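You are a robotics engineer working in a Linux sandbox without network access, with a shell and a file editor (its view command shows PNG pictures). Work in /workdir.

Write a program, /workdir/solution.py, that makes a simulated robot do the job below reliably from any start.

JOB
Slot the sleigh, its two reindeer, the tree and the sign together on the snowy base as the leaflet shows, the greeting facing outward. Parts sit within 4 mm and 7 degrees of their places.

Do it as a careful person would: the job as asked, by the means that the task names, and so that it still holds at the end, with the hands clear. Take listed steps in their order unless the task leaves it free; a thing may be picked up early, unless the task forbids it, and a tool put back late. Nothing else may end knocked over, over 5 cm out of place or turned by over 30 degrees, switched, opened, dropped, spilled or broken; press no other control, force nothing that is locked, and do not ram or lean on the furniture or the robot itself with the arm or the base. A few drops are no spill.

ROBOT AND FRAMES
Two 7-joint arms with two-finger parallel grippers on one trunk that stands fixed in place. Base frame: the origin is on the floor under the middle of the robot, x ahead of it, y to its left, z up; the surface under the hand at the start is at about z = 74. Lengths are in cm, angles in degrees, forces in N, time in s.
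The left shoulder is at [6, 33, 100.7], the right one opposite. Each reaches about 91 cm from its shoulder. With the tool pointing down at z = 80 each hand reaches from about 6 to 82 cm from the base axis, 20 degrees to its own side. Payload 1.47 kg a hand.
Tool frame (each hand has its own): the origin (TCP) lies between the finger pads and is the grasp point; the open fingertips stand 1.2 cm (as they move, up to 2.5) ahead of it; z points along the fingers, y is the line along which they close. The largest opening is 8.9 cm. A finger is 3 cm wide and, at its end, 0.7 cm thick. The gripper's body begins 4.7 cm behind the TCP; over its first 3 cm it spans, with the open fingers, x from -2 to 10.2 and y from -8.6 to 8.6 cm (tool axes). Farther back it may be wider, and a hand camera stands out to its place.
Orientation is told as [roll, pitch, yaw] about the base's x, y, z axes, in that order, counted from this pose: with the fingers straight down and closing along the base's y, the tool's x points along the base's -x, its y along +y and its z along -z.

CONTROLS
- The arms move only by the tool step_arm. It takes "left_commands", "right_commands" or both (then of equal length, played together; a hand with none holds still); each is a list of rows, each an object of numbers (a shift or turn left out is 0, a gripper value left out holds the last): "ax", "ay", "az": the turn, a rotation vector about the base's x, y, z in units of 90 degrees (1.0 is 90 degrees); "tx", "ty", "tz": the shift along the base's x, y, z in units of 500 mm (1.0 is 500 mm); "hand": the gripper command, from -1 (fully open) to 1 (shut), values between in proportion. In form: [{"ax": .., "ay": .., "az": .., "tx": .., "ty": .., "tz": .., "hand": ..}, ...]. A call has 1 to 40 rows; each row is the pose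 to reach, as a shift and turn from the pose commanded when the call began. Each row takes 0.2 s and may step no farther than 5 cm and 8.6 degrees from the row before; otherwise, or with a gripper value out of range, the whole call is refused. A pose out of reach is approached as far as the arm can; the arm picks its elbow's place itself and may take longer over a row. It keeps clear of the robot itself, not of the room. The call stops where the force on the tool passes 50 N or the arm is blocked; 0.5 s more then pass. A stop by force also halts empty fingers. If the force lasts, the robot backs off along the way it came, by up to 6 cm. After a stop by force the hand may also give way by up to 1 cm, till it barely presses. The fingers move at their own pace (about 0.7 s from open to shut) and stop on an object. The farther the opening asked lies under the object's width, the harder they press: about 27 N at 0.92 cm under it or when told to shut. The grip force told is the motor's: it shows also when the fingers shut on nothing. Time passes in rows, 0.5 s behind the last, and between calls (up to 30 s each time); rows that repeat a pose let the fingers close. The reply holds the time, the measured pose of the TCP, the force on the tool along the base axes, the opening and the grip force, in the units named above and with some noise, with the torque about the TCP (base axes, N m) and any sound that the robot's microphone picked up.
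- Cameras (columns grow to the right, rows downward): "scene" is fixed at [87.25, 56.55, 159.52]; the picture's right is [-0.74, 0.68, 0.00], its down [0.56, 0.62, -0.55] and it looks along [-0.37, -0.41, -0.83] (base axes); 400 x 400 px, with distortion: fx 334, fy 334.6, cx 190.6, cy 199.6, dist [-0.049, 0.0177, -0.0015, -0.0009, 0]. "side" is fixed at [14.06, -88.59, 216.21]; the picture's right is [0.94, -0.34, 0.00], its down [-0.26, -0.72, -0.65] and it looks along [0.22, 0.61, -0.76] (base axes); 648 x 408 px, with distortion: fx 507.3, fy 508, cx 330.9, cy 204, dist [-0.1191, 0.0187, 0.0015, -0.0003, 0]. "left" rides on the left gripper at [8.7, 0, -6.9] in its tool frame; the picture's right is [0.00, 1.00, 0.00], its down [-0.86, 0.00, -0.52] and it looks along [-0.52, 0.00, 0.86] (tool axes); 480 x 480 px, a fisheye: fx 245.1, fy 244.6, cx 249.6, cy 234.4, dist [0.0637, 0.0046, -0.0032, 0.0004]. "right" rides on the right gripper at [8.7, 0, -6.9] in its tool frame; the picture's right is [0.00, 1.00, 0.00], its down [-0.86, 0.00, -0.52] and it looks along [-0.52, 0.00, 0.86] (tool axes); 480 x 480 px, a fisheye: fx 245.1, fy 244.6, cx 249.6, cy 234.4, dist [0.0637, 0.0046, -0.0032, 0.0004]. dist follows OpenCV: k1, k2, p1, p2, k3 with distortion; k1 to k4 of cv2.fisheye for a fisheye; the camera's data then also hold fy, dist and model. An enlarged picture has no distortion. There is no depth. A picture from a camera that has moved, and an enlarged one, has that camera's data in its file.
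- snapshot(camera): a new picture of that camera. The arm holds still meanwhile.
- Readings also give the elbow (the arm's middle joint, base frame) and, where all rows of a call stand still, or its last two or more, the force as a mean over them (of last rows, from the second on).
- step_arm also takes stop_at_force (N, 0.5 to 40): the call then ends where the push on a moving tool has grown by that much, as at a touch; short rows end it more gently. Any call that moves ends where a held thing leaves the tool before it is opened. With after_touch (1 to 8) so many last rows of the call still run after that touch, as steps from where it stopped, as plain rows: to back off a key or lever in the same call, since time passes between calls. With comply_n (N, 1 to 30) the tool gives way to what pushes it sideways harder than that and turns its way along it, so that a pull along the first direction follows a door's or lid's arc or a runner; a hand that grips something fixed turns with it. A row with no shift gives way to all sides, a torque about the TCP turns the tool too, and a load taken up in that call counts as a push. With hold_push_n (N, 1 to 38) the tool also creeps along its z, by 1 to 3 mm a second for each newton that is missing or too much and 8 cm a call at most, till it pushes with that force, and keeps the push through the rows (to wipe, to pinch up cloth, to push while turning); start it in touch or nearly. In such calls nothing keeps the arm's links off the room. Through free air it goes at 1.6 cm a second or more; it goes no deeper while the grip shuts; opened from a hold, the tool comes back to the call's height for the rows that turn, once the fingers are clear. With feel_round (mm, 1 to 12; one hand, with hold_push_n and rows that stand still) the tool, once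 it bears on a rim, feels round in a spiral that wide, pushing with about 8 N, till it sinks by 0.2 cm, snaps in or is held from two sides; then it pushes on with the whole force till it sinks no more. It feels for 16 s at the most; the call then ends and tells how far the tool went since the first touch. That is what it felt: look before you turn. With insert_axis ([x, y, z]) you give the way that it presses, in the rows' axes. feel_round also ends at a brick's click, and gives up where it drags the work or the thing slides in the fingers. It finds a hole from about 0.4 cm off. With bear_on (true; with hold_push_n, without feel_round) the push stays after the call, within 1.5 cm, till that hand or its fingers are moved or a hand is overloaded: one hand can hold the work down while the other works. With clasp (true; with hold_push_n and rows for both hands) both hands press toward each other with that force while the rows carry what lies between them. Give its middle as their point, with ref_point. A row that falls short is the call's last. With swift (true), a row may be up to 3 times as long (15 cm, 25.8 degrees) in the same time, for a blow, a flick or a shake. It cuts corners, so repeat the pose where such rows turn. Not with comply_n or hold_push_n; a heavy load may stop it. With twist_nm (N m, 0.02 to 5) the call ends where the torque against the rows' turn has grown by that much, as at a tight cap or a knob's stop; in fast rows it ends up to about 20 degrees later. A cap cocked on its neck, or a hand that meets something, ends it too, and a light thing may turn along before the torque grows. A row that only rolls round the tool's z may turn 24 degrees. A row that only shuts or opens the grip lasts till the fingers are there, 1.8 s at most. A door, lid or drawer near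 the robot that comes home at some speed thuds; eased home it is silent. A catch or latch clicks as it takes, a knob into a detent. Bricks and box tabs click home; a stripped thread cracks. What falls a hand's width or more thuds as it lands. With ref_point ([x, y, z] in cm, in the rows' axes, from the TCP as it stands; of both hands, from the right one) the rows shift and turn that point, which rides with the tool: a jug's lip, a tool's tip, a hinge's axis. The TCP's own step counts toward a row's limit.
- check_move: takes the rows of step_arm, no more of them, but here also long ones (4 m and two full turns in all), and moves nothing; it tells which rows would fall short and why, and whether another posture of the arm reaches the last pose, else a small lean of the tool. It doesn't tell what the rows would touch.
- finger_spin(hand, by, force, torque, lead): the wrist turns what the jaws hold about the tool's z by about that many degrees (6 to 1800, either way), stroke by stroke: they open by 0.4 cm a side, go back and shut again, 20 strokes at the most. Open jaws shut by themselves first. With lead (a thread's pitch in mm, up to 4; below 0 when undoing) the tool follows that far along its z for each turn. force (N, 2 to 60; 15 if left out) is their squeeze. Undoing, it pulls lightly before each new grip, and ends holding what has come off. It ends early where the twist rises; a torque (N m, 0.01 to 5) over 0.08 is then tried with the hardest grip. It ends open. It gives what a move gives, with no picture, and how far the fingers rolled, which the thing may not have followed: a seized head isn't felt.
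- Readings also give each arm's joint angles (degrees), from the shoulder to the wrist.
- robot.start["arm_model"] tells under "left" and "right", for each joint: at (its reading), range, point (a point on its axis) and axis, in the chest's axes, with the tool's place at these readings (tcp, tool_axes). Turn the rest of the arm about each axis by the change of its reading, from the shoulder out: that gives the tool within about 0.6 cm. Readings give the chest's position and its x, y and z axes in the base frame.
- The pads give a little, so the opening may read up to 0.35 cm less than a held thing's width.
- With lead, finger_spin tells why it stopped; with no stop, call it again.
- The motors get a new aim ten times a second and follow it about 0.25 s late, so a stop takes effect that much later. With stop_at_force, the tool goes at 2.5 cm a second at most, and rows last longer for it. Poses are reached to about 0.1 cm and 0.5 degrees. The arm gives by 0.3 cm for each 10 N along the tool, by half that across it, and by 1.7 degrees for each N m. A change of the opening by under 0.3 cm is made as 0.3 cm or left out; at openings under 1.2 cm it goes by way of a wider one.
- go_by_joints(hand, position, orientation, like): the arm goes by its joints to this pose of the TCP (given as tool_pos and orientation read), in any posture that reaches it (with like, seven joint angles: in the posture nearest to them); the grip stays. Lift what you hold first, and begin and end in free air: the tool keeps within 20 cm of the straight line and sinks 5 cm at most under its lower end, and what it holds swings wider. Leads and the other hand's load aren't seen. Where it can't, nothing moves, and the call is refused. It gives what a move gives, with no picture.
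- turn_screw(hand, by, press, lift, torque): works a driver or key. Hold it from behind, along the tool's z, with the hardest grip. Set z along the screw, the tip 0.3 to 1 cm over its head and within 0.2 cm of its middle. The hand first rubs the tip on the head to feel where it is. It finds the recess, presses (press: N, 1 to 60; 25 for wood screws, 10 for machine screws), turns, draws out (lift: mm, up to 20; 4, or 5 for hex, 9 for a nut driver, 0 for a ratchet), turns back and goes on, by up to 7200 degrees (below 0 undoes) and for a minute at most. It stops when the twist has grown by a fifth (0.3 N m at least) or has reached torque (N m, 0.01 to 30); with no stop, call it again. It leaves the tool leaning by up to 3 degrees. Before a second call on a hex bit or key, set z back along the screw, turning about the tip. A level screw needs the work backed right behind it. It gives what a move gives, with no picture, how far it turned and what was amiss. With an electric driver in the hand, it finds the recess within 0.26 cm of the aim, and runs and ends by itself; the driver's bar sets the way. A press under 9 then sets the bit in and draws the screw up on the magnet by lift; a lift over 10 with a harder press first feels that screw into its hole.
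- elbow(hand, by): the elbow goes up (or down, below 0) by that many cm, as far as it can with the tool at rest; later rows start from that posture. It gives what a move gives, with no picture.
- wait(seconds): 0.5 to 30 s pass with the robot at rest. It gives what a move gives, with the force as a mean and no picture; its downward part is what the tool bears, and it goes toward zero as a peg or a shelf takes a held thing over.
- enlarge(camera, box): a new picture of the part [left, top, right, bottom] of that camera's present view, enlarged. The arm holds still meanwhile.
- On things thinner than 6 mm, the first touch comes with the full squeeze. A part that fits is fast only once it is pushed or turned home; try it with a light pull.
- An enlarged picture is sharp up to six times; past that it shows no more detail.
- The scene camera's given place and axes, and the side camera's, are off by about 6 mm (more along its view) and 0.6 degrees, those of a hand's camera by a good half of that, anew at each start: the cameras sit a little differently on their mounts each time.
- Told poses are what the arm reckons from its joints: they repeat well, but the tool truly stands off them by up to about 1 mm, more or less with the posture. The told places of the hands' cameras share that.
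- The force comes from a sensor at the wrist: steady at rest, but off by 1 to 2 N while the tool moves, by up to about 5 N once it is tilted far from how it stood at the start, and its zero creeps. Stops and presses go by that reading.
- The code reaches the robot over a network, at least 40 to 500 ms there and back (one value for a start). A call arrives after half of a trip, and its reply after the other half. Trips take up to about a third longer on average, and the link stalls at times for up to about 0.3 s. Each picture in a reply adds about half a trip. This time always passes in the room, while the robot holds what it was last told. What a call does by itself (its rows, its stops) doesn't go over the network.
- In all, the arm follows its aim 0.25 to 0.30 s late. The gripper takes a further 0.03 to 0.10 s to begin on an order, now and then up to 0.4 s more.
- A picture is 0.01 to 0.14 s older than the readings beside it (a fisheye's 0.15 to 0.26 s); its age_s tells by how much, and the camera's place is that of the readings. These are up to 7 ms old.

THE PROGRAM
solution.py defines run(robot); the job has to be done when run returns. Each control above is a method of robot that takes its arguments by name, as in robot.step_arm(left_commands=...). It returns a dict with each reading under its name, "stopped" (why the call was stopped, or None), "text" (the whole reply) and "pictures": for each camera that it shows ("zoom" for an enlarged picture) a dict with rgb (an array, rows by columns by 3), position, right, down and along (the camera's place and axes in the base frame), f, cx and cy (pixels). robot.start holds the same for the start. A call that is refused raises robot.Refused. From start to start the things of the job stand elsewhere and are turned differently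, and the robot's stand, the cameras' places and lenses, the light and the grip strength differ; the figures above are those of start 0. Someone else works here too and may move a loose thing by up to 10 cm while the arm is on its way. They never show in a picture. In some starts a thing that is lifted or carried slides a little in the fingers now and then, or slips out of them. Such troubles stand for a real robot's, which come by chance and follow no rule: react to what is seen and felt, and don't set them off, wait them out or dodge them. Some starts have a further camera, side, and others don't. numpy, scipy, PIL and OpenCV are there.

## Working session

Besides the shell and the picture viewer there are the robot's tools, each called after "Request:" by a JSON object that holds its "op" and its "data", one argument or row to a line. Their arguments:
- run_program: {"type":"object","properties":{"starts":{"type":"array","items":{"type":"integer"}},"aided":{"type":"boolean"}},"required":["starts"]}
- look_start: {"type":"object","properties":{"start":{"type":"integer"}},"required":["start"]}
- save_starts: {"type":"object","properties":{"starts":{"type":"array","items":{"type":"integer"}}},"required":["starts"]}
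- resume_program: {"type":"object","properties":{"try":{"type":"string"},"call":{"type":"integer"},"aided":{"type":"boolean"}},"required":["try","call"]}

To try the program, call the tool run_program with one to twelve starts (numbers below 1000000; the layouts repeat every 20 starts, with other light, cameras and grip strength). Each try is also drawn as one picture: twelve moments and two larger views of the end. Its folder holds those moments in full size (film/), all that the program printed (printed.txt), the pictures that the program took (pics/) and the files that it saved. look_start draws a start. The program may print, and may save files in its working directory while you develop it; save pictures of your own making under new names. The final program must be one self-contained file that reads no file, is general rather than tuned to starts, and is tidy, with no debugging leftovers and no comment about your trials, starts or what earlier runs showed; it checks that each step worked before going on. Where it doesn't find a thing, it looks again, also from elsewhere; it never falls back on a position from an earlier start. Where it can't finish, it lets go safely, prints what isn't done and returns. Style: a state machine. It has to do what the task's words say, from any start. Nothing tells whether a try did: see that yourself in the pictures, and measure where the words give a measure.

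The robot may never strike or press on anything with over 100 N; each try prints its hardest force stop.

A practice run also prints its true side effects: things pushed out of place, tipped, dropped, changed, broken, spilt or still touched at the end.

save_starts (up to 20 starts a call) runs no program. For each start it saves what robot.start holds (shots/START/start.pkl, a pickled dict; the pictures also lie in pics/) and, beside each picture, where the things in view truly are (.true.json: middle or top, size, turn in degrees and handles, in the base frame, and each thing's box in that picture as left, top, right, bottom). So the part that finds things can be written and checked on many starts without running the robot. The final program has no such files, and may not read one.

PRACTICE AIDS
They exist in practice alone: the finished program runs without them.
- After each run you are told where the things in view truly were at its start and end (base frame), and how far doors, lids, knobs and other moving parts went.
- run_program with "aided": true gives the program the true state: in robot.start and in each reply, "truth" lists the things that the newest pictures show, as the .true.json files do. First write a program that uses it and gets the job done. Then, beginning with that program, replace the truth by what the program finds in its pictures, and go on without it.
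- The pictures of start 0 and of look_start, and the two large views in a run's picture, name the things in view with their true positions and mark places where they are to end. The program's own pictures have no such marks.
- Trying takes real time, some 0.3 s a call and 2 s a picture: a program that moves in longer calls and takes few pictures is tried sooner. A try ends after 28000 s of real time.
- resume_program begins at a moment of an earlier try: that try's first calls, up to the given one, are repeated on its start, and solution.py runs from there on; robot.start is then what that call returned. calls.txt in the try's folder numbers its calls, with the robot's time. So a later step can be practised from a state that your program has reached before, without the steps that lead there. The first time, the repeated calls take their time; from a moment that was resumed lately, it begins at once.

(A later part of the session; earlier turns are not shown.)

```bash
cd /workdir; cat src/f_job.py | sed -n 1,432p
```

```text
# ------------------------------------------------------------------ the job

PATIENCE, RECOVERIES, FAILURES = 20, 7, 3
HOME_GAP = 0.08


def descent(T, height, aside=(0, 0), fade=1., gentle=()):
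    """Rows down to T from this height; they are short near the gentle heights, where a touch may come.

    They keep to one side of T by the given shift, which fades out below the given height.
    """
    poses = []
    while True:
        poses.append(flat(*np.multiply(aside, np.clip(height / fade, 0, 1)), height) @ T)
        if height <= 0:
            return poses[:1] + poses + [T, T]
        height = max(height - (.15 if any(-.3 < height - h < .45 for h in gentle) else .4), 0)


def beside(arm, T, distance):
    """The pose shifted along its closing line, toward the shoulder."""
    return shifted(T, T[:3, 1] * distance * np.sign(T[:3, 1] @ (arm.shoulder - T[:3, 3])))


def backed_off(T, distance):
    return T @ flat(0, 0, -distance)


def lower_onto(arm, T, top):
    """Goes over T and comes down on it, gently from where the fingertips pass this height, unless that is blocked."""
    height, way = max(top + arm.hang([T]) + 1 - T[2, 3], 1), way_out(T)
    above = shifted(T, way * height / way[2])
    over = at_height(above, max(arm.pose[2, 3], above[2, 3]))
    arm.must(arm.go(arm.line(arm.pose, over) + arm.line(over, above, pace=2.5)))
    while True:
        poses = descent(T, height, way[:2] * height / way[2], height)
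        stopped = arm.follow([arm.leaned(P, min(arm.slack(T) - .1, 1)) for P in poses], stop_at_force=5)
        left = arm.pose[2, 3] - T[2, 3]
        if left < (.15 if stopped else .4):
            return
        if left > height - .4:
            raise Trouble(stopped or 'the ' + arm.side + ' arm fell short')
        height = left


def touch_down(arm, T):
    """Goes on down from T until the fingertips touch."""
    arm.follow([raised(T, -depth) for depth in np.linspace(.05, .6, 12)], stop_at_force=2.5)


def withdraw(arm, opening):
    """Opens the fingers, draws them off, and steps aside for a look."""
    arm.held = None
    arm.grip(opening)
    start = arm.aim
    way = way_out(start)
    up = shifted(start, way * max(arm.clear_height(start) - start[2, 3], 2) / way[2])
    arm.must(arm.follow(arm.line(start, up, pace=2) + arm.line(up, at_height(beside(arm, up, 7), up[2, 3]))))


def set_free(arm):
    """Takes an empty hand that is down among things up out of them."""
    if arm.held is None and arm.pose[2, 3] < arm.clear_height(arm.pose) - 1:
        withdraw(arm, min(arm.rounded_width + 1.5, FULL_OPENING))


def closes_on(arm, width):
    """Closes the fingers firmly on this width. Returns whether they stopped on something there."""
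    arm.grip(max(width - 1.1, 0))
    return abs(arm.width - width + .05) < .13 if width == PLY else abs(arm.width - width + .15) < .5


def take_hold(rig, arm, slab, grasp):
    """Closes the fingers on the base's part or the rack's rails. Returns False if the slab is no longer there."""
    T = slab.pose @ grasp
    arm.other.park()
    arm.travel(at_height(beside(arm, T, 4.5), arm.clear_height(T)), opening_for(handle_width(slab)))
    if not sight(rig, arm, slab, apply(slab.pose, grasp[:3, 3] * [1, 1, 0])):
        find_again(rig, arm, slab)
        return False
    top = near(rig.obstacles(), T[:3, 3], 3)[:, 2].max(initial=slab.pose[2, 3] + RAIL_HEIGHT)
    lower_onto(arm, slab.pose @ grasp, top)
    if not closes_on(arm, handle_width(slab)):
        raise Trouble('the fingers found no hold on the ' + slab.name)
    return True


def drag(arm, slab, target):
    """Slides the base or a rack, which the hand holds, over the table to the target."""
    start, grasp = slab.pose, inv(slab.pose) @ arm.aim
    shift, turn = difference(target, start)
    path = between(start, target, int(np.linalg.norm(shift) / .45 + abs(turn[2]) / 1.5) + 2)
    try:
        arm.follow([T @ grasp for T in path + path[-1:]], stop_at_force=20)
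    finally:
        moved = arm.pose @ inv(grasp)
        slab.local = flat(*moved[:2, 3], start[2, 3], yaw_of(moved))
        slab.drawn += start[0, 3] - moved[0, 3]


def shift_rack(rig, rack, distance):
    """Slides a rack away from the robot by this distance, and finds where it then stands."""
    arm, _, grasp = plan_slide(rig, rack, flat(distance, 0) @ rack.pose)
    if take_hold(rig, arm, rack, grasp):
        drag(arm, rack, flat(distance, 0) @ rack.pose)
        withdraw(arm, opening_for(handle_width(rack)))
        if not sight(rig, arm, rack, apply(rack.pose, grasp[:3, 3] * [1, 1, 0])):
            find_again(rig, arm, rack)


class Job:
    """The state machine. Each state is a method that returns the next state, or None at the end."""

    def __init__(self, robot):
        self.rig = Rig(robot)
        self.todo, self.failed, self.aside = list(self.rig.parts), [], []
        self.uncalibrated = list(self.rig.arms.values())
        self.visits = collections.Counter()
        self.part = self.plan = self.meeting = None
        self.sighted = set()
        self.lean, self.catches, self.inspections = (0, 0), 0, 0

    def run(self):
        state = self.stretch
        while state is not None:
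            self.visits[state, self.part] += 1
            patient = self.tries(state) <= (RECOVERIES if state == self.recover else PATIENCE)
            try:
                state = state() if patient else self.give_up()
            except Dropped as trouble:
                print('Trouble:', trouble)
                state = self.choose
            except Exception as trouble:
                print('Trouble:', trouble)
                state = self.recover
        left = self.failed + self.todo
        print('Not done: ' + ', '.join(part.name for part in left) if left else 'All parts are in place.')

    @property
    def arm(self):
        return self.plan.arm

    @property
    def holder(self):
        return next((arm for arm in self.rig.arms.values() if arm.held is not None), None)

    @property
    def seated(self):
        """The tool's pose when the held part is home."""
        return self.rig.base.pose @ self.plan.goal @ inv(self.part.local)

    def tries(self, state):
        return self.visits[state, self.part]

    def places(self):
        """The points over the base that are still to be reached, each with its arm; the next one comes first."""
        arms = {part: self.rig.arms[part.rack.side] for part in [self.part] + self.todo}
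        arms[self.part] = self.arm.other if self.plan.goal is None else self.arm
        return [(arm, apply(part.goal, part.top) + (part.travel + 1) * UP) for part, arm in arms.items()]

    def base_is_far(self):
        """Whether sliding the base helps: for all places once it has a first part to hold it by, later at need."""
        base, places, plan = self.rig.base, self.places(), self.plan
        mounted = len(self.rig.parts) - len(self.todo + self.failed)
        if mounted == 0 or self.aside or self.tries(self.draw_base) >= 3:
            return False
        if mounted > 1 and plan.goal is not None:
            if plan.arm.slack(raised(base.pose @ plan.goal @ plan.grasp, self.part.travel + 1)) > 1:
                return False
        urgent = places if mounted == 1 else places[:1]
        excess = overreach(base.pose, urgent)
        return excess > 1 and overreach(base_target(self.rig, places), urgent) + 1 < excess

    def rack_excess(self):
        """By how much the rack that bears the next part stands too far off."""
        part, rack = self.part, self.part.parent
        if rack not in self.rig.racks.values() or self.tries(self.draw_rack) > 3:
            return 0
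        point = apply(part.local, part.top - 2 * UP) if part.shelved else apply(part.local, part.middle) + 2 * UP
        return overreach(rack.pose, [(self.rig.arms[rack.side], point)])

    def redo(self, parts):
        """Puts parts that have left their places back at the head of the list."""
        self.todo = [part for part in parts if part not in self.todo] + self.todo

    def post_watcher(self, swing=0):
        seated = self.rig.base.pose @ self.plan.goal @ self.plan.grasp @ flat(0, 0, 0, swing)
        watch(self.arm.other, seated[:3, 3], seated[:3, 1])

    # -- getting ready

    def stretch(self):
        """Brings both arms into an easy posture."""
        for arm in self.rig.arms.values():
            arm.unwind()
        return self.choose

    def choose(self):
        """Decides what comes next; parts are taken in the leaflet's order."""
        if any(slab.local is None for slab in self.rig.slabs):
            return self.survey
        if self.uncalibrated:
            return self.calibrate
        ready = self.aside or [part for part in self.todo if not set(part.mates) & set(self.todo + self.failed)]
        if not ready:
            self.part = None
            return self.inspect if self.inspections < 3 else self.restore
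        self.part = part = ready[0]
        if not part.shelved and part not in self.sighted:
            return self.seek
        if len(stack_on(self.rig, part)) > 1 and not (self.aside or part.is_slotted(self.rig.base)):
            return self.uncover
        if self.rack_excess() > .5:
            return self.draw_rack
        self.plan = plan_direct(self.rig, part) or plan_relay(self.rig, part)
        if self.plan is None or len(part.missed) > 2 + 2 * self.tries(self.tow):
            return self.tow
        return self.draw_base if self.base_is_far() else self.approach

    def survey(self):
        """Finds the base and both racks, and the table's near edge."""
        rig, views = self.rig, []
        for lookout in LOOKOUTS:
            for arm in rig.arms.values():
                arm.travel(arm.on_own_side(*lookout))
            views += [arm.snapshot() for arm in rig.arms.values()]
            missing = [slab for slab in rig.slabs if slab.local is None and not search(rig, slab, views[-2:])]
            if not missing:
                rig.edge = table_edge(TableMap(views, TABLE_Z, xs=(10, 45))) or rig.edge
                rig.far = rig.base.far_end
                return self.choose
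        raise Trouble('the ' + missing[0].name + ' is not to be seen')

    def calibrate(self):
        """Finds how one hand's camera sits on its mount."""
        arm = self.uncalibrated[-1]
        if calibrate(self.rig, arm):
            self.uncalibrated.pop()
        else:
            find_again(self.rig, arm, self.rig.base)
        return self.choose

    def draw_base(self):
        """Slides the base to where the arms reach the places on it, by a part that is then checked like a new one."""
        rig, base = self.rig, self.rig.base
        target, self.sighted = base_target(rig, self.places()), set()
        arm, part, grasp = plan_slide(rig, base, target)
        if not take_hold(rig, arm, base, grasp):
            return self.choose
        self.part, self.plan = part, Plan(arm, PLY, inv(part.local) @ grasp, part.goal)
        self.todo.insert(0, part)
        self.lean, self.catches = (0, 0), 0
        arm.take(part, self.plan.grasp)
        drag(arm, base, target)
        self.post_watcher()
        return self.gauge if sight(rig, arm, base, apply(base.pose, part.goal[:3, 3])) else self.lift

    def draw_rack(self):
        """Slides a rack nearer until the arm reaches the next part."""
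        self.sighted = set()
        shift_rack(self.rig, self.part.parent, -self.rack_excess() - .5)
        return self.choose

    # -- slotting one part in

    def approach(self):
        """Goes over the part and finds just where it stands in its rack."""
        rig, arm, part = self.rig, self.arm, self.part
        pick = part.pose @ self.plan.grasp
        arm.travel(at_height(beside(arm, pick, 4.5), arm.clear_height(pick)), opening_for(self.plan.width))
        if not part.shelved:
            return self.grip
        if self.plan.goal is not None:
            self.post_watcher()
        view = sight(rig, arm, part.rack, part.centre)
        if view is None:
            find_again(rig, arm, part.rack)
            return self.choose
        if fit([view], [part], rig.scene, slider(part, (0, 1)), (.5, .1), (1.5, 0)).share() > .55:
            return self.grip
        part.lose()
        return self.choose

    def grip(self):
        """Takes the part and lifts it off."""
        rig, arm, part, self.sighted = self.rig, self.arm, self.part, set()
        pick, shelved, part.shelved = part.pose @ self.plan.grasp, part.shelved, False
        around = apply(part.pose, part.rim) if shelved else near(rig.obstacles(), pick[:3, 3], 12)
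        part.missed.append(self.plan.grasp)
        lower_onto(arm, pick, around[:, 2].max())
        if self.plan.width != PLY and headroom(rig, pick, self.plan.width) < .1:
            touch_down(arm, pick)
        if not closes_on(arm, self.plan.width):
            raise Trouble('the fingers did not close on the ' + part.name)
        slotted = part.is_slotted(rig.base)
        arm.take(part, self.plan.grasp)
        if slotted and self.plan.goal is not None and part not in self.aside:
            nearest = min(part.goals, key=lambda goal: abs(rig.base.pose @ goal - part.pose).sum())
            self.plan = self.plan._replace(goal=nearest)
            self.post_watcher()
            return self.insert
        aside = 0 * UP if shelved or slotted else way_clear(rig, part, pick, self.plan.width)
        if aside.any():
            arm.must(arm.follow(arm.line(raised(pick, .25), shifted(raised(pick, .25), aside), pace=.4)))
        arm.must(arm.move(shifted(pick, aside + (1.5 + slotted * part.travel) * way_out(pick)), pace=.5))
        if self.plan.width == PLY:
            part.missed.pop()
        return self.carry

    def carry(self):
        """Brings the part over its place; finds just where that is, and how the part sits between the pads."""
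        rig, arm, part = self.rig, self.arm, self.part
        if part in self.aside:
            return self.put_down
        if self.plan.goal is None:
            return self.meet
        T = self.seated
        if arm.slack(raised(T, part.travel)) < -2:
            return self.put_down
        arm.travel(at_height(T, max(arm.clear_height(T), T[2, 3] + part.travel + 2)))
        self.post_watcher()
        if not sight(rig, arm, rig.base, apply(rig.base.pose, self.plan.goal[:3, 3])):
            find_again(rig, arm, rig.base)
            return self.carry
        view = side_view(rig, arm.other, part.centre - 4 * UP, 190)
        if view is not None:
            fit_slip(rig, arm, view)
        if not can_place(rig, part, self.plan.width, inv(part.local), self.plan.goal, 0):
            self.plan = self.plan._replace(goal=None)
            return self.meet
        return self.read if part.name == 'sign' else self.aim

    def read(self):
        """Looks whether the greeting on the held sign faces outward, and has it turned round if not."""
        rig, arm, sign = self.rig, self.arm, self.part
        for swing in (0, 35, -35):
            self.post_watcher(swing)
            view = side_view(rig, arm.other, sign.centre - 3 * UP)
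            facing = greeting_side(rig, view, sign) if view is not None and fit_slip(rig, arm, view) is not None else 0
            if facing:
                break
        if facing >= 0:
            self.post_watcher()
            return self.aim
        sign.local = sign.local @ flat(0, 0, 0, 180)
        if abs(arm.roll_at(self.seated)) > 155:
            self.plan = self.plan._replace(goal=None)
        return self.carry

    def aim(self):
        """Lowers the part to just above its slots and looks once more, also at how its mates lean."""
        rig, arm, part, goal = self.rig, self.arm, self.part, self.plan.goal
        hover = raised(self.seated, part.travel + 1)
        arm.must(arm.follow(arm.line(arm.pose, hover, pace=2) + [hover]))
        focus = apply(rig.base.pose, goal[:3, 3])
        view = arm.look(focus)
        if not refit(rig, rig.base, [view], focus) and self.tries(self.aim) % 3:
            return self.carry
        side, leans = side_view(rig, arm.other, part.centre), []
        if side is not None:
            fit_slip(rig, arm, side)
        axes, priors = ((0, 1, 5), (.15, .15, 2)) if part.name == 'seat' else ((1, 3, 5), (.1, .3, .3))
        fit([view], [part], rig.scene, slider(part, axes, part.middle), priors)
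        for mate in part.mates[:2]:
            mate.local, joint = mate.goal, raised(goal, part.depth)[:3, 3]
            match = fit([view] + [side] * (side is not None), [mate], rig.scene, slider(mate, (0, 3), (0, 0, .45)),
                        (.1 if mate.mates else .02, 1.5), (0, 2.5))
            leans.append(apply(mate.local @ inv(mate.goal), joint) - joint)
            mate.local = mate.goal
            if match.count() > 60 and match.share() < .25:
                mate.lose()
                self.redo([mate])
                return self.put_down
        self.lean, self.catches = (rig.base.pose[:3, :3] @ np.mean(leans or [0 * UP], 0))[:2], 0
        return self.insert

    def insert(self):
        """Slides the part down until it is home or catches."""
        T, part = raised(self.seated, HOME_GAP), self.part
        way = descent(T, self.arm.pose[2, 3] - T[2, 3], self.lean, part.depth, (part.travel + .1, part.depth + .1, .1))
        self.arm.follow(way, stop_at_force=6)
        return self.gauge

    def gauge(self):
        """Looks from the side whether the part is home, or has given way between the pads."""
        view = side_view(self.rig, self.arm.other, self.part.centre)
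        slip = fit_slip(self.rig, self.arm, view) if view is not None else None
        shift, angle = self.part.misfit(self.rig.base)
        if abs(shift[:2]).max() > .7:
            return self.lift
        if shift[2] < .25 and angle < 3:
            return self.release
        return self.insert if slip is not None and slip > .25 else self.feel

    def feel(self):
        """Feels round for the slot where the part has caught; where that does not help, it aims anew."""
        arm, base, start = self.arm, self.rig.base, self.arm.pose
        self.catches += 1
        if self.catches > 3:
            return self.lift
        arm.step([{}] * 2, hold_push_n=9, feel_round=3 if self.catches < 3 else 5, insert_axis=[0, 0, -1])
        shift = (arm.pose - start)[:3, 3]
        if shift[2] < -.2:
            base.local = flat(*shift[:2]) @ base.local
        return self.insert

    def lift(self):
        """Draws a part that will not go home out again, to aim anew or, after that, to take it afresh."""
        arm = self.arm
        height = self.seated[2, 3] + self.part.travel + 2
        arm.must(arm.move(at_height(arm.aim, max(height, arm.aim[2, 3])), pace=.6))
        return self.carry if self.tries(self.lift) % 3 else self.put_down

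    def release(self):
        """Lets go and draws the hand clear."""
        self.part.goal, self.part.missed = self.plan.goal, []
        self.part.attach(self.rig.base, self.part.goal)
        withdraw(self.arm, opening_for(self.plan.width))
        return self.check

    def check(self):
        """Looks from above and from the side whether the part sits in its place."""
        rig, part = self.rig, self.part
        views = [sight(rig, self.arm, rig.base, part.centre), side_view(rig, self.arm.other, part.centre)]
        views = [view for view in views if view is not None]
        if sits_right(rig, part, views):
            self.todo.remove(part)
        self.redo(knocked_off(rig, views))
        return self.choose

    # -- passing a part from hand to hand
```

```bash
cd /workdir; cat src/f_job.py | sed -n 433,630p; sed -n 1,215p src/e_find.py
```

```text
    def meet(self):
        """Brings the held part to where the other hand can take it by a grasp that fits."""
        rig, giver, part = self.rig, self.arm, self.part
        giver.other.park()
        giver.travel(at_height(giver.pose, giver.clear_height(giver.pose)))
        fit_load(rig, giver, [giver.look(part.centre, 380)])
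        meeting = plan_meeting(rig, giver, part, inv(part.local), self.plan.width)
        if meeting is None:
            return self.put_down
        _, self.meeting, T = meeting
        giver.travel(T @ inv(part.local))
        lookout = beside(giver.other, backed_off(T @ self.meeting.grasp, 13), 12 if self.plan.width == PLY else 0)
        giver.other.travel(lookout, opening_for(self.meeting.width) + .8)
        return self.hand_over

    def hand_over(self):
        """The other hand looks, closes in and takes the part; then the first lets go."""
        rig, giver, part, plan = self.rig, self.arm, self.part, self.meeting
        taker, pinched = plan.arm, self.plan.width == PLY
        views = [giver.look(part.centre, 380), taker.look(part.centre, 260)]
        if not (fit_load(rig, giver, views) or pinched):
            return self.back_away
        ways = [backed_off(part.pose @ plan.grasp, distance) for distance in (12, 7)]
        taker.must(taker.follow(taker.line(taker.pose, ways[0], pace=2) + taker.line(*ways, pace=2) + ways[1:]))
        known = fit_load(rig, giver, views + [taker.look(part.centre, 260)]) or pinched
        if not (known and hands_clear(inv(part.local), self.plan.width, plan.grasp, plan.width, .1)):
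            return self.back_away
        T = part.pose @ plan.grasp
        way = [backed_off(T, distance) for distance in np.r_[7, np.linspace(7, 0, 15), 0]]
        if taker.follow(way, stop_at_force=4):
            return self.back_away
        giver.held = None
        if not closes_on(taker, plan.width):
            giver.held = part
            return self.back_away
        opening, self.plan = opening_for(self.plan.width), plan
        taker.take(part, plan.grasp)
        giver.grip(opening)
        giver.must(giver.move(backed_off(giver.aim, 12), pace=1.5))
        giver.park()
        return self.carry

    def back_away(self):
        """Takes the other hand off a part that it could not take."""
        taker = self.arm.other
        taker.grip(opening_for(self.meeting.width) + .8)
        taker.must(taker.move(backed_off(self.part.pose @ self.meeting.grasp, 15), pace=1.5))
        return self.meet if self.tries(self.back_away) % 2 else self.put_down

    # -- when something has gone wrong

    def recover(self):
        """Frees the hands and brings them into an easy posture; a held part stays held."""
        for arm in sorted(self.rig.arms.values(), key=lambda arm: arm.held is not None):
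            set_free(arm)
            arm.unwind()
        if self.holder is None:
            return self.choose
        return self.carry if self.holder.held in self.todo else self.put_down

    def seek(self):
        """Looks for a part that is not where it ought to be: where it last was, then farther and farther off."""
        rig, part = self.rig, self.part
        part.lose()
        last = apply(part.last_pose, part.middle)
        spots = [last] + [last + [x, y, 0] for x, y in ((-13, 0), (0, 13), (0, -13), (9, 0))]
        spots += sorted((slab.pose[:3, 3] for slab in rig.slabs), key=lambda spot: np.linalg.norm(spot - last))
        for spot in spots:
            views = look_round(rig, spot)
            self.redo(knocked_off(rig, views, self.sighted))
            for lost in sorted(self.todo, key=lambda other: other is not part):
                if lost.local is None:
                    locate(rig, lost, views, spot)
            if part.local is not None:
                if part.is_home(rig.base) and part not in self.aside:
                    part.attach(rig.base, part.goal)
                    self.todo.remove(part)
                if np.linalg.norm((part.centre - spot)[:2]) < 10 or np.linalg.norm(part.centre - last) < 1:
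                    self.sighted.add(part)
                return self.choose
        return self.give_up

    def tow(self):
        """Draws a part that no hand can take, under the shut fingertips, to where there is more room."""
        rig, part, self.sighted = self.rig, self.part, set()
        loose = not part.shelved and not part.is_slotted(rig.base)
        plan = plan_tow(rig, part) if loose and self.tries(self.tow) % 4 else None
        if plan is None:
            return self.make_room if part.parent is rig.base or self.tries(self.postpone) else self.postpone
        arm, T, shift = plan
        arm.other.park()
        arm.travel(at_height(T, arm.clear_height(T)), 0)
        lower_onto(arm, T, near(rig.obstacles(), T[:3, 3], 12)[:, 2].max())
        touch_down(arm, arm.pose)
        stages = int(np.linalg.norm(shift) / 2) + 1
        for stage in range(stages):
            start = arm.pose
            way = [start] * (1 if stage else 6) + arm.line(start, shifted(start, shift / stages), pace=.4)
            if arm.follow(way, hold_push_n=6, stop_at_force=18) or headroom(rig, arm.pose, 0) < PLY / 3:
                break
        part.attach(None, shifted(part.pose, (arm.pose - T)[:3, 3] * [1, 1, 0]))
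        arm.must(arm.move(raised(arm.pose, 1.5), pace=1))
        return self.choose

    def make_room(self):
        """Has the parts that hem this one in laid aside, and then the part itself."""
        stack = in_the_way(self.rig, self.part) if len(self.aside) < 2 and self.tries(self.make_room) < 4 else []
        if not stack:
            return self.postpone
        self.redo(stack[::-1])
        self.aside = stack + [self.part]
        return self.choose

    def uncover(self):
        """Has the parts laid aside that came after this one and now bar its way back."""
        self.aside = [part for part in self.rig.parts[::-1] if part in stack_on(self.rig, self.part) - {self.part}]
        self.redo(self.aside[::-1])
        return self.choose

    def postpone(self):
        """Leaves a part that no hand can get at until the others are out of the racks."""
        self.aside = []
        if self.tries(self.postpone) > 2:
            return self.give_up
        self.todo.remove(self.part)
        self.todo.append(self.part)
        return self.choose

    def put_down(self):
        """Lays the held part on a free spot of the table."""
        rig, arm = self.rig, self.holder
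        part, spot = arm.held, free_spot(rig, arm)
        arm.other.park()
        T = tool_at(spot, yaw_and_tilt(arm.pose)[0])
        T = raised(T, arm.hang([T]) - .5)
        arm.travel(raised(T, 4))
        arm.follow(descent(T, 4), stop_at_force=3)
        part.attach(None)
        self.aside = [other for other in self.aside if other is not part]
        withdraw(arm, opening_for(min(arm.width, 7.8)))
        return self.choose

    def give_up(self):
        """Leaves the present part undone and goes on with the others, or ends."""
        self.aside = []
        if self.part in self.todo:
            self.todo.remove(self.part)
            self.failed.append(self.part)
            self.visits.clear()
            if len(self.failed) < FAILURES:
                return self.recover
        return None if self.tries(self.finish) > 1 else self.finish

    # -- ending

    def inspect(self):
        """Looks the whole scene over from both sides; parts that are off go back on the list."""
        rig, views = self.rig, []
        for arm in rig.arms.values():
            for end in (-9, 9):
                focus = apply(rig.base.pose, (end, 0, 3))
                hover_over(arm, focus, 90 * np.sign(end), 34, 25)
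                if not views and not sight(rig, arm, rig.base, focus):
                    find_again(rig, arm, rig.base)
                    return self.inspect
                views.append(side_view(rig, arm, focus, 260))
            arm.park()
        views = [view for view in views if view is not None]
        mounted = [part for part in rig.parts if part not in self.todo + self.failed]
        off = [part for part in mounted if not sits_right(rig, part, views, True)]
        self.redo(off)
        self.inspections += 1 if off else 3
        return self.choose

    def restore(self):
        """Slides the racks back to where they stood."""
        for rack in self.rig.racks.values():
            if rack.drawn > 2:
                shift_rack(self.rig, rack, rack.drawn)
                return self.restore
        return self.finish

    def finish(self):
        """Lets go of whatever is held and parks the arms."""
        self.part = None
        self.failed, self.todo = self.failed + self.todo, []
        for arm in self.rig.arms.values():
            set_free(arm)
        if self.holder is not None:
            self.put_down()
        for arm in self.rig.arms.values():
            arm.park()
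        return None


def run(robot):
    Job(robot).run()
# ------------------------------------------------------------------ finding things

LOOKOUTS = ((52, 40, 106, -90), (42, 22, 108, -30), (60, 24, 102, -70), (36, 44, 102, -50))


def aimed_at(target, yaw, distance, tilt=(0, 0)):
    """The tool's pose from which its camera has the target in full view, ahead of the fingers."""
    T = tool_at((0, 0, 0), yaw, tilt)
    T[:3, 3] = target - apply(T @ CAMERA_MOUNT, distance * np.array([0, -.17, .985]))
    return T


def hover_over(arm, target, roll, distance, lean=0, opening=None):
    """Takes the camera over the target, with the last joint at about this roll and the wrist leaned back."""
    away = target - arm.shoulder
    yaw = np.degrees(np.arctan2(away[1], away[0])) + arm.sign * (roll - 180)
    T = aimed_at(target, yaw, distance, lean * unit(np.cross(away, UP))[:2])
    arm.travel(at_height(T, max(T[2, 3], arm.clear_height(T) - 1)), opening)


def refit(rig, slab, views, focus):
    """Fits the base or a rack to the views, with its parts or else bare. Keeps the old pose where they disagree.

    A slight tilt is put down to the camera: the slab is laid level again about the focus.
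    """
    before, needed = slab.local, slice(0 if slab is rig.base else 1, 2)
    for targets, span in itertools.product((rig.group(slab), [slab]), (.6, 2)):
        place = slider(slab, range(6), apply(inv(slab.pose), focus))
        match = fit(views, targets, rig.scene, place, (1, 1, .08, .2, .2, 3), (span, span, 0, 0, 0, 1 + span))
        place(match.x * [1, 1, 1, 0, 0, 1])
        agrees = match.share() > .6 and match.support[needed].min() > .55 and match.support[0] > .3
        if match.count() > 60 and agrees and match.spread[needed].max() < .08:
            return True
        slab.local = before
    return False


def search(rig, slab, views, near_to=None):
    """Searches wide views for the base or a rack. Returns whether it was found."""
    table, group = TableMap(views, TABLE_Z + slab.size[2]), rig.group(slab)
    before, best = slab.local, (.55, None)
    for candidate in slab_candidates(table, slab, 4, near_to):
        view = min(views, key=lambda view: np.linalg.norm(view.camera[:3, 3] - candidate[:3, 3]))
        slab.local = candidate
        targets = group if near_to is None else [slab]
        match = fit([view], targets, group, slider(slab, (0, 1, 5)), (1, 1, 3), (.8, .8, 3))
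        score = (match.share() + match.support[:2].min()) / 2
        if match.count() > 150 and score > best[0]:
            best = (score, slab.local)
    slab.local = before if best[1] is None else best[1]
    return best[1] is not None


def find_again(rig, arm, slab):
    """Finds the base or a rack that is no longer where it was, from one place after another."""
    last = slab.pose
    for roll, near_to in ((None, last), (90, last), (-90, last), (20, None)):
        if roll is None:
            arm.travel(at_height(arm.pose, max(arm.clear_height(arm.pose), 97)))
        else:
            hover_over(arm, last[:3, 3], roll, 30)
        if search(rig, slab, [arm.snapshot()], near_to):
            return
    raise Trouble('the ' + slab.name + ' is not to be seen')


def sight(rig, arm, slab, focus):
    """Looks at a point of the base or a rack from where the arm is. Returns the view if the slab is there."""
    view = arm.look(focus)
    return view if refit(rig, slab, [view], focus) else None


def calibrate(rig, arm):
    """Finds how the arm's camera truly sits on its mount, from the base seen in several postures."""
    base, views, sightings = rig.base, [], []
    marks = np.c_[np.vstack(SLOTS), np.zeros(4 * len(SLOTS))]
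    arm.other.park()
    for roll, lean, distance in ((115, 0, 20), (60, 22, 26), (0, 0, 20), (-60, 22, 26), (-115, 0, 20)):
        focus = apply(base.pose, (-2.5, 0, 0))
        hover_over(arm, focus, roll, distance, lean)
        view = arm.look(focus)
        place = slider(base, range(6), (-2.5, 0, 0))
        match = fit([view], rig.group(base), rig.scene, place, (1, 1, .4, 1, 1, 3), (2, 2, 0, 0, 0, 3))
        pixels = view.pixels(apply(base.pose, marks))
        level = flat(*base.pose[:2, 3], TABLE_Z + BASE_SIZE[2], yaw_of(base.pose))
        place(np.zeros(6))
        if match.count() < 100 or match.support[:2].min() < .55:
            return False
        base.local = level
        views.append(view)
        sightings.append((view.contains(pixels), pixels))

    def placer():
        move_base, mount = slider(base, (0, 1, 2, 5)), arm.mount_error

        def place(x):
            move_base(x[6:])
            arm.mount_error = mount @ twist(x[:6])
        return place

    def misfit(x):
        place(x)
        errors = [(view.pixels(apply(base.pose, marks)) - pixels)[inside].ravel()
                  for view, (inside, pixels) in zip(views, sightings)]
        return np.concatenate(errors + [4 * x / priors])

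    before, place, priors = arm.mount_error, placer(), np.array([.4, .4, .4, .6, .6, .6, 2, 2, .04, 3])
    if np.abs(misfit(least_squares(misfit, np.zeros(10)).x)[:-10]).mean() > 3:
        arm.mount_error = before
        return False
    fit(views, rig.group(base), rig.scene, placer(), priors / 8, reach=6)
    return True


# ------------------------------------------------------------------ watching from the side


def watch(watcher, target, across):
    """Posts an arm where its camera sees the other hand work at the target, about along this closing line."""
    options = []
    for yaw, distance, spin in itertools.product(range(0, 360, 10), (43, 50), (0, -30, 30)):
        heading = flat(0, 0, 0, yaw)[:3, 0]
        T = aimed_at(target, yaw, distance, 34 * np.cross(heading, UP)[:2])
        T = pose(target, spin * unit(target - (T @ CAMERA_MOUNT)[:3, 3])) @ pose(-target) @ T
        askew = min(angle_between(heading, across), angle_between(heading, -across))
        gap = gap_to_line(apply(T, [[0, 0, 0], [0, 0, -WRIST_BACK]]), watcher.other.shoulder, target)
        crossed = np.cross(target - watcher.other.shoulder, T[:3, 3] - target)[2] * watcher.sign < 0
        cost = (watcher.strain(T) + max(4 - watcher.slack(T), 0) + (askew / 50) ** 4 + max(21 - gap, 0) / 3
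                + 20 * crossed + distance / 40 + abs(spin) / 100 + np.linalg.norm(T[:3, 3] - watcher.pose[:3, 3]) / 100)
        options.append((cost, T))
    T = min(options, key=lambda option: option[0])[1]
    shift, turn = difference(T, watcher.pose)
    if np.linalg.norm(shift) > 3 or np.linalg.norm(turn) > 5 or watcher.width < FULL_OPENING - 1:
        watcher.travel(T, FULL_OPENING)


def side_view(rig, watcher, focus, size=150):
    """A picture whose camera is set right by what it shows of the base, or None if that does not agree."""
    view = watcher.look(focus, size)
    told = view.told

    def place(x):
        view.told = told @ twist(x)

    match = fit([view], rig.group(rig.base), rig.scene, place, (.1, .1, .1, .4, .4, .3), (0, 0, 0, .8, .8, 0))
    return view if match.count() > 60 and match.share() > .55 else None


def fit_slip(rig, arm, view):
    """Finds how the held part has slid between the pads. Returns by how far, or None if it is not seen."""
    part, before = arm.held, arm.held.local
    for spans in ((.8, 1.2, 8), (2.2, 2.8, 20)):
        match = fit([view], [part], rig.scene, slider(part, (0, 2, 4), part.middle, arm.pose), (1, 1, 8), spans)
        slight = (abs(match.x) < 2 * match.spread + [.12, .08, 1.2]).all()
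        if match.count() > 30 and match.support.min() > .5 and (slight or match.share() > .65):
            if slight:
                at_joint = (part.local - before)[0] @ [0, 0, part.depth / 2, 1]
                part.local = flat(at_joint / (1 + (match.spread[0] / .025) ** 2), 0) @ before
            return abs(apply(part.local, part.rim) - apply(before, part.rim)).max()
        part.local = before
    return None


def fit_load(rig, arm, views):
    """Finds just how a part that was picked up anyhow sits in the hand. Returns whether it is seen."""
    part, before = arm.held, arm.held.local
    for spans in ((.5, 0, .5, 0, 5, 5), (1.8, 0, 1, 0, 15, 9)):
        fit(views, [part], rig.scene, slider(part, range(6), part.middle, arm.pose), (.8, .3, .5, 4, 9, 7), spans)
        match = fit(views, [part], rig.scene, slider(part, range(6), part.middle, arm.pose), (.3, .2, .3, 3, 5, 3))
        if match.count() > 60 and match.share() > .65:
            return True
        part.local = before
    return False


def sits_right(rig, part, views, if_hidden=False):
    """Whether the views show the part in its place on the base. If not, it is left as they show it, or else lost."""
    for spans in (None, (.6, .5, .8, 0, 0, 0)):
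        match = fit(views, [part], rig.scene, slider(part, range(6), part.middle), (.15, .15, .3, 3, 3, 2), spans)
        hidden, agrees = match.count() < 40, match.share() > .6
        if agrees and not hidden and not part.is_home(rig.base):
            return False
        part.local = part.goal
        if hidden or agrees:
            return if_hidden or not hidden
    part.lose()
    return False


def knocked_off(rig, views, but=()):
    """The parts on the base, but for these, that the views plainly show to be out of their places."""
    match = fit(views, rig.group(rig.base), rig.scene, slider(rig.base, (0, 1)), (.01, .01))
    mounted = [part for part in rig.group(rig.base)[1:] if part.local is part.goal and part not in but]
    return [part for part in mounted
            if match.count(part) > 80 and match.share(part) < .3 and not sits_right(rig, part, views, True)]


def greeting_side(rig, view, sign):
    """1 if the dark line of letters is on what is taken for the sign's front, -1 if on its back, 0 if unclear."""
    side = np.sign(apply(inv(sign.pose), view.camera[:3, 3])[1])
    points = np.array([[(x, side * PLY / 2, z) for x in np.linspace(-3.6, 3.6, 73)] for z in (1.4, 1.8, 2, 2.4)])
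    pixels, bodies = view.pixels(apply(sign.pose, points)), rig.scene + view.hands
    clear = (view.cast(pixels.reshape(-1, 2), bodies)[2] == bodies.index(sign)).reshape(4, -1).all(0)
    clear = cv2.erode(clear[None].astype(np.uint8), np.ones((1, 5)))[0] > 0
    if clear.sum() < 10:
        return 0
    light = view.sample(pixels)[..., 0][:, clear]
    darkening = 1 - light[1:3].mean() / light[[0, 3]].mean()
    return -side if darkening > .07 else side if abs(darkening) < .04 else 0


# ------------------------------------------------------------------ looking for lost parts


def settle(rig, part):
```

```bash
cd /workdir; export PYTHONDONTWRITEBYTECODE=1 OMP_NUM_THREADS=1; cat dev/rawc.py | head -30; python dev/rawc.py 036_start428 8 47 -3 76 21 22 23 24 26 27
```

```text
# raw crops round a point:  rawc.py run h x y z n...
from l1 import *
run,h=sys.argv[1],int(sys.argv[2]); c0=np.array(sys.argv[3:6],float); ims=[]
for n in sys.argv[6:]:
    g,v=rec(run,int(n)); c=v.pixels(c0); x,y=np.clip(c,h,480-h).astype(int)
    im=cv2.resize(((v.rgb[y-h:y+h,x-h:x+h]/255.)**.8*255).astype(np.uint8),(360,360),interpolation=cv2.INTER_CUBIC); cv2.putText(im,n,(5,18),0,.6,(255,0,255),2); ims.append(im)
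save('s.png',ims,min(4,len(ims)))
```

```bash
cd /workdir; export PYTHONDONTWRITEBYTECODE=1 OMP_NUM_THREADS=1; python dev/rawc.py 036_start428 230 47 -3 76 21 22 23 24 26 27; cat dev/l1.py | head -60
```

```text
from lib import *
def views_of(run,ns):
    g,v=rec(run,ns[0]); vs=[v]+[rec(run,n,g)[1] for n in ns[1:]]; return g,vs
def truth_near(v,p):
    c=[t for t in v.rec['truth'] or [] if p.name.rstrip('s') in t['name']]
    m=apply(p.pose,p.middle); return min(c,key=lambda t:np.linalg.norm(t['centre']-m)) if c else None
def cropv(g,v,p,h=60,k=2):
    c=v.pixels(apply(p.pose,p.middle)); im=overlay(v,[p],g.scene,k); x,y=(np.clip(c,h,480-h)*k).astype(int); return im[y-h*k:y+h*k,x-h*k:x+h*k]
if __name__=='__main__':
  ims=[]
  for run,n in (('012_start10',92),('012_start20',38),('012_start32',32),('012_start32',58),('012_start34',77),('012_start10',77)):
    g,vs=views_of(run,range(n,n+4)); p=g.parts[vs[0].rec['part']]; t=time.time()
    sil=[Silhouette(v,p,g.scene) for v in vs]; t1=time.time(); L=likely_poses(p,sil,6); print(run,p.name,len(crossings(sil)),'%.1f %.1f'%(t1-t,time.time()-t1))
    res=[]
    for sc,T in L:
        p.attach(None,T); m=fit(vs,[p],g.scene,slider(p,range(6),p.middle),(.3,.3,.3,6,6,6),reach=5)
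        print('   %.2f'%sc,m.x,'share %.2f'%m.share(),m.count(),apply(p.pose,p.middle),'tilt %.0f'%np.degrees(np.arccos(abs(p.pose[2,:3]@p.normal))),'up',p.pose[:3,2].round(2),'low %.2f'%apply(p.pose,p.rim)[:,2].min()); res.append((m.share()+sc/4,p.pose))
    p.attach(None,max(res,key=lambda r:r[0])[1]); t=truth_near(vs[-1],p); print('   true',t and (t['centre'],t['tilt'],t['foot_top_z']))
    ims+=[cropv(g,v,p,50) for v in vs]
  save('s.png',ims,8)
```

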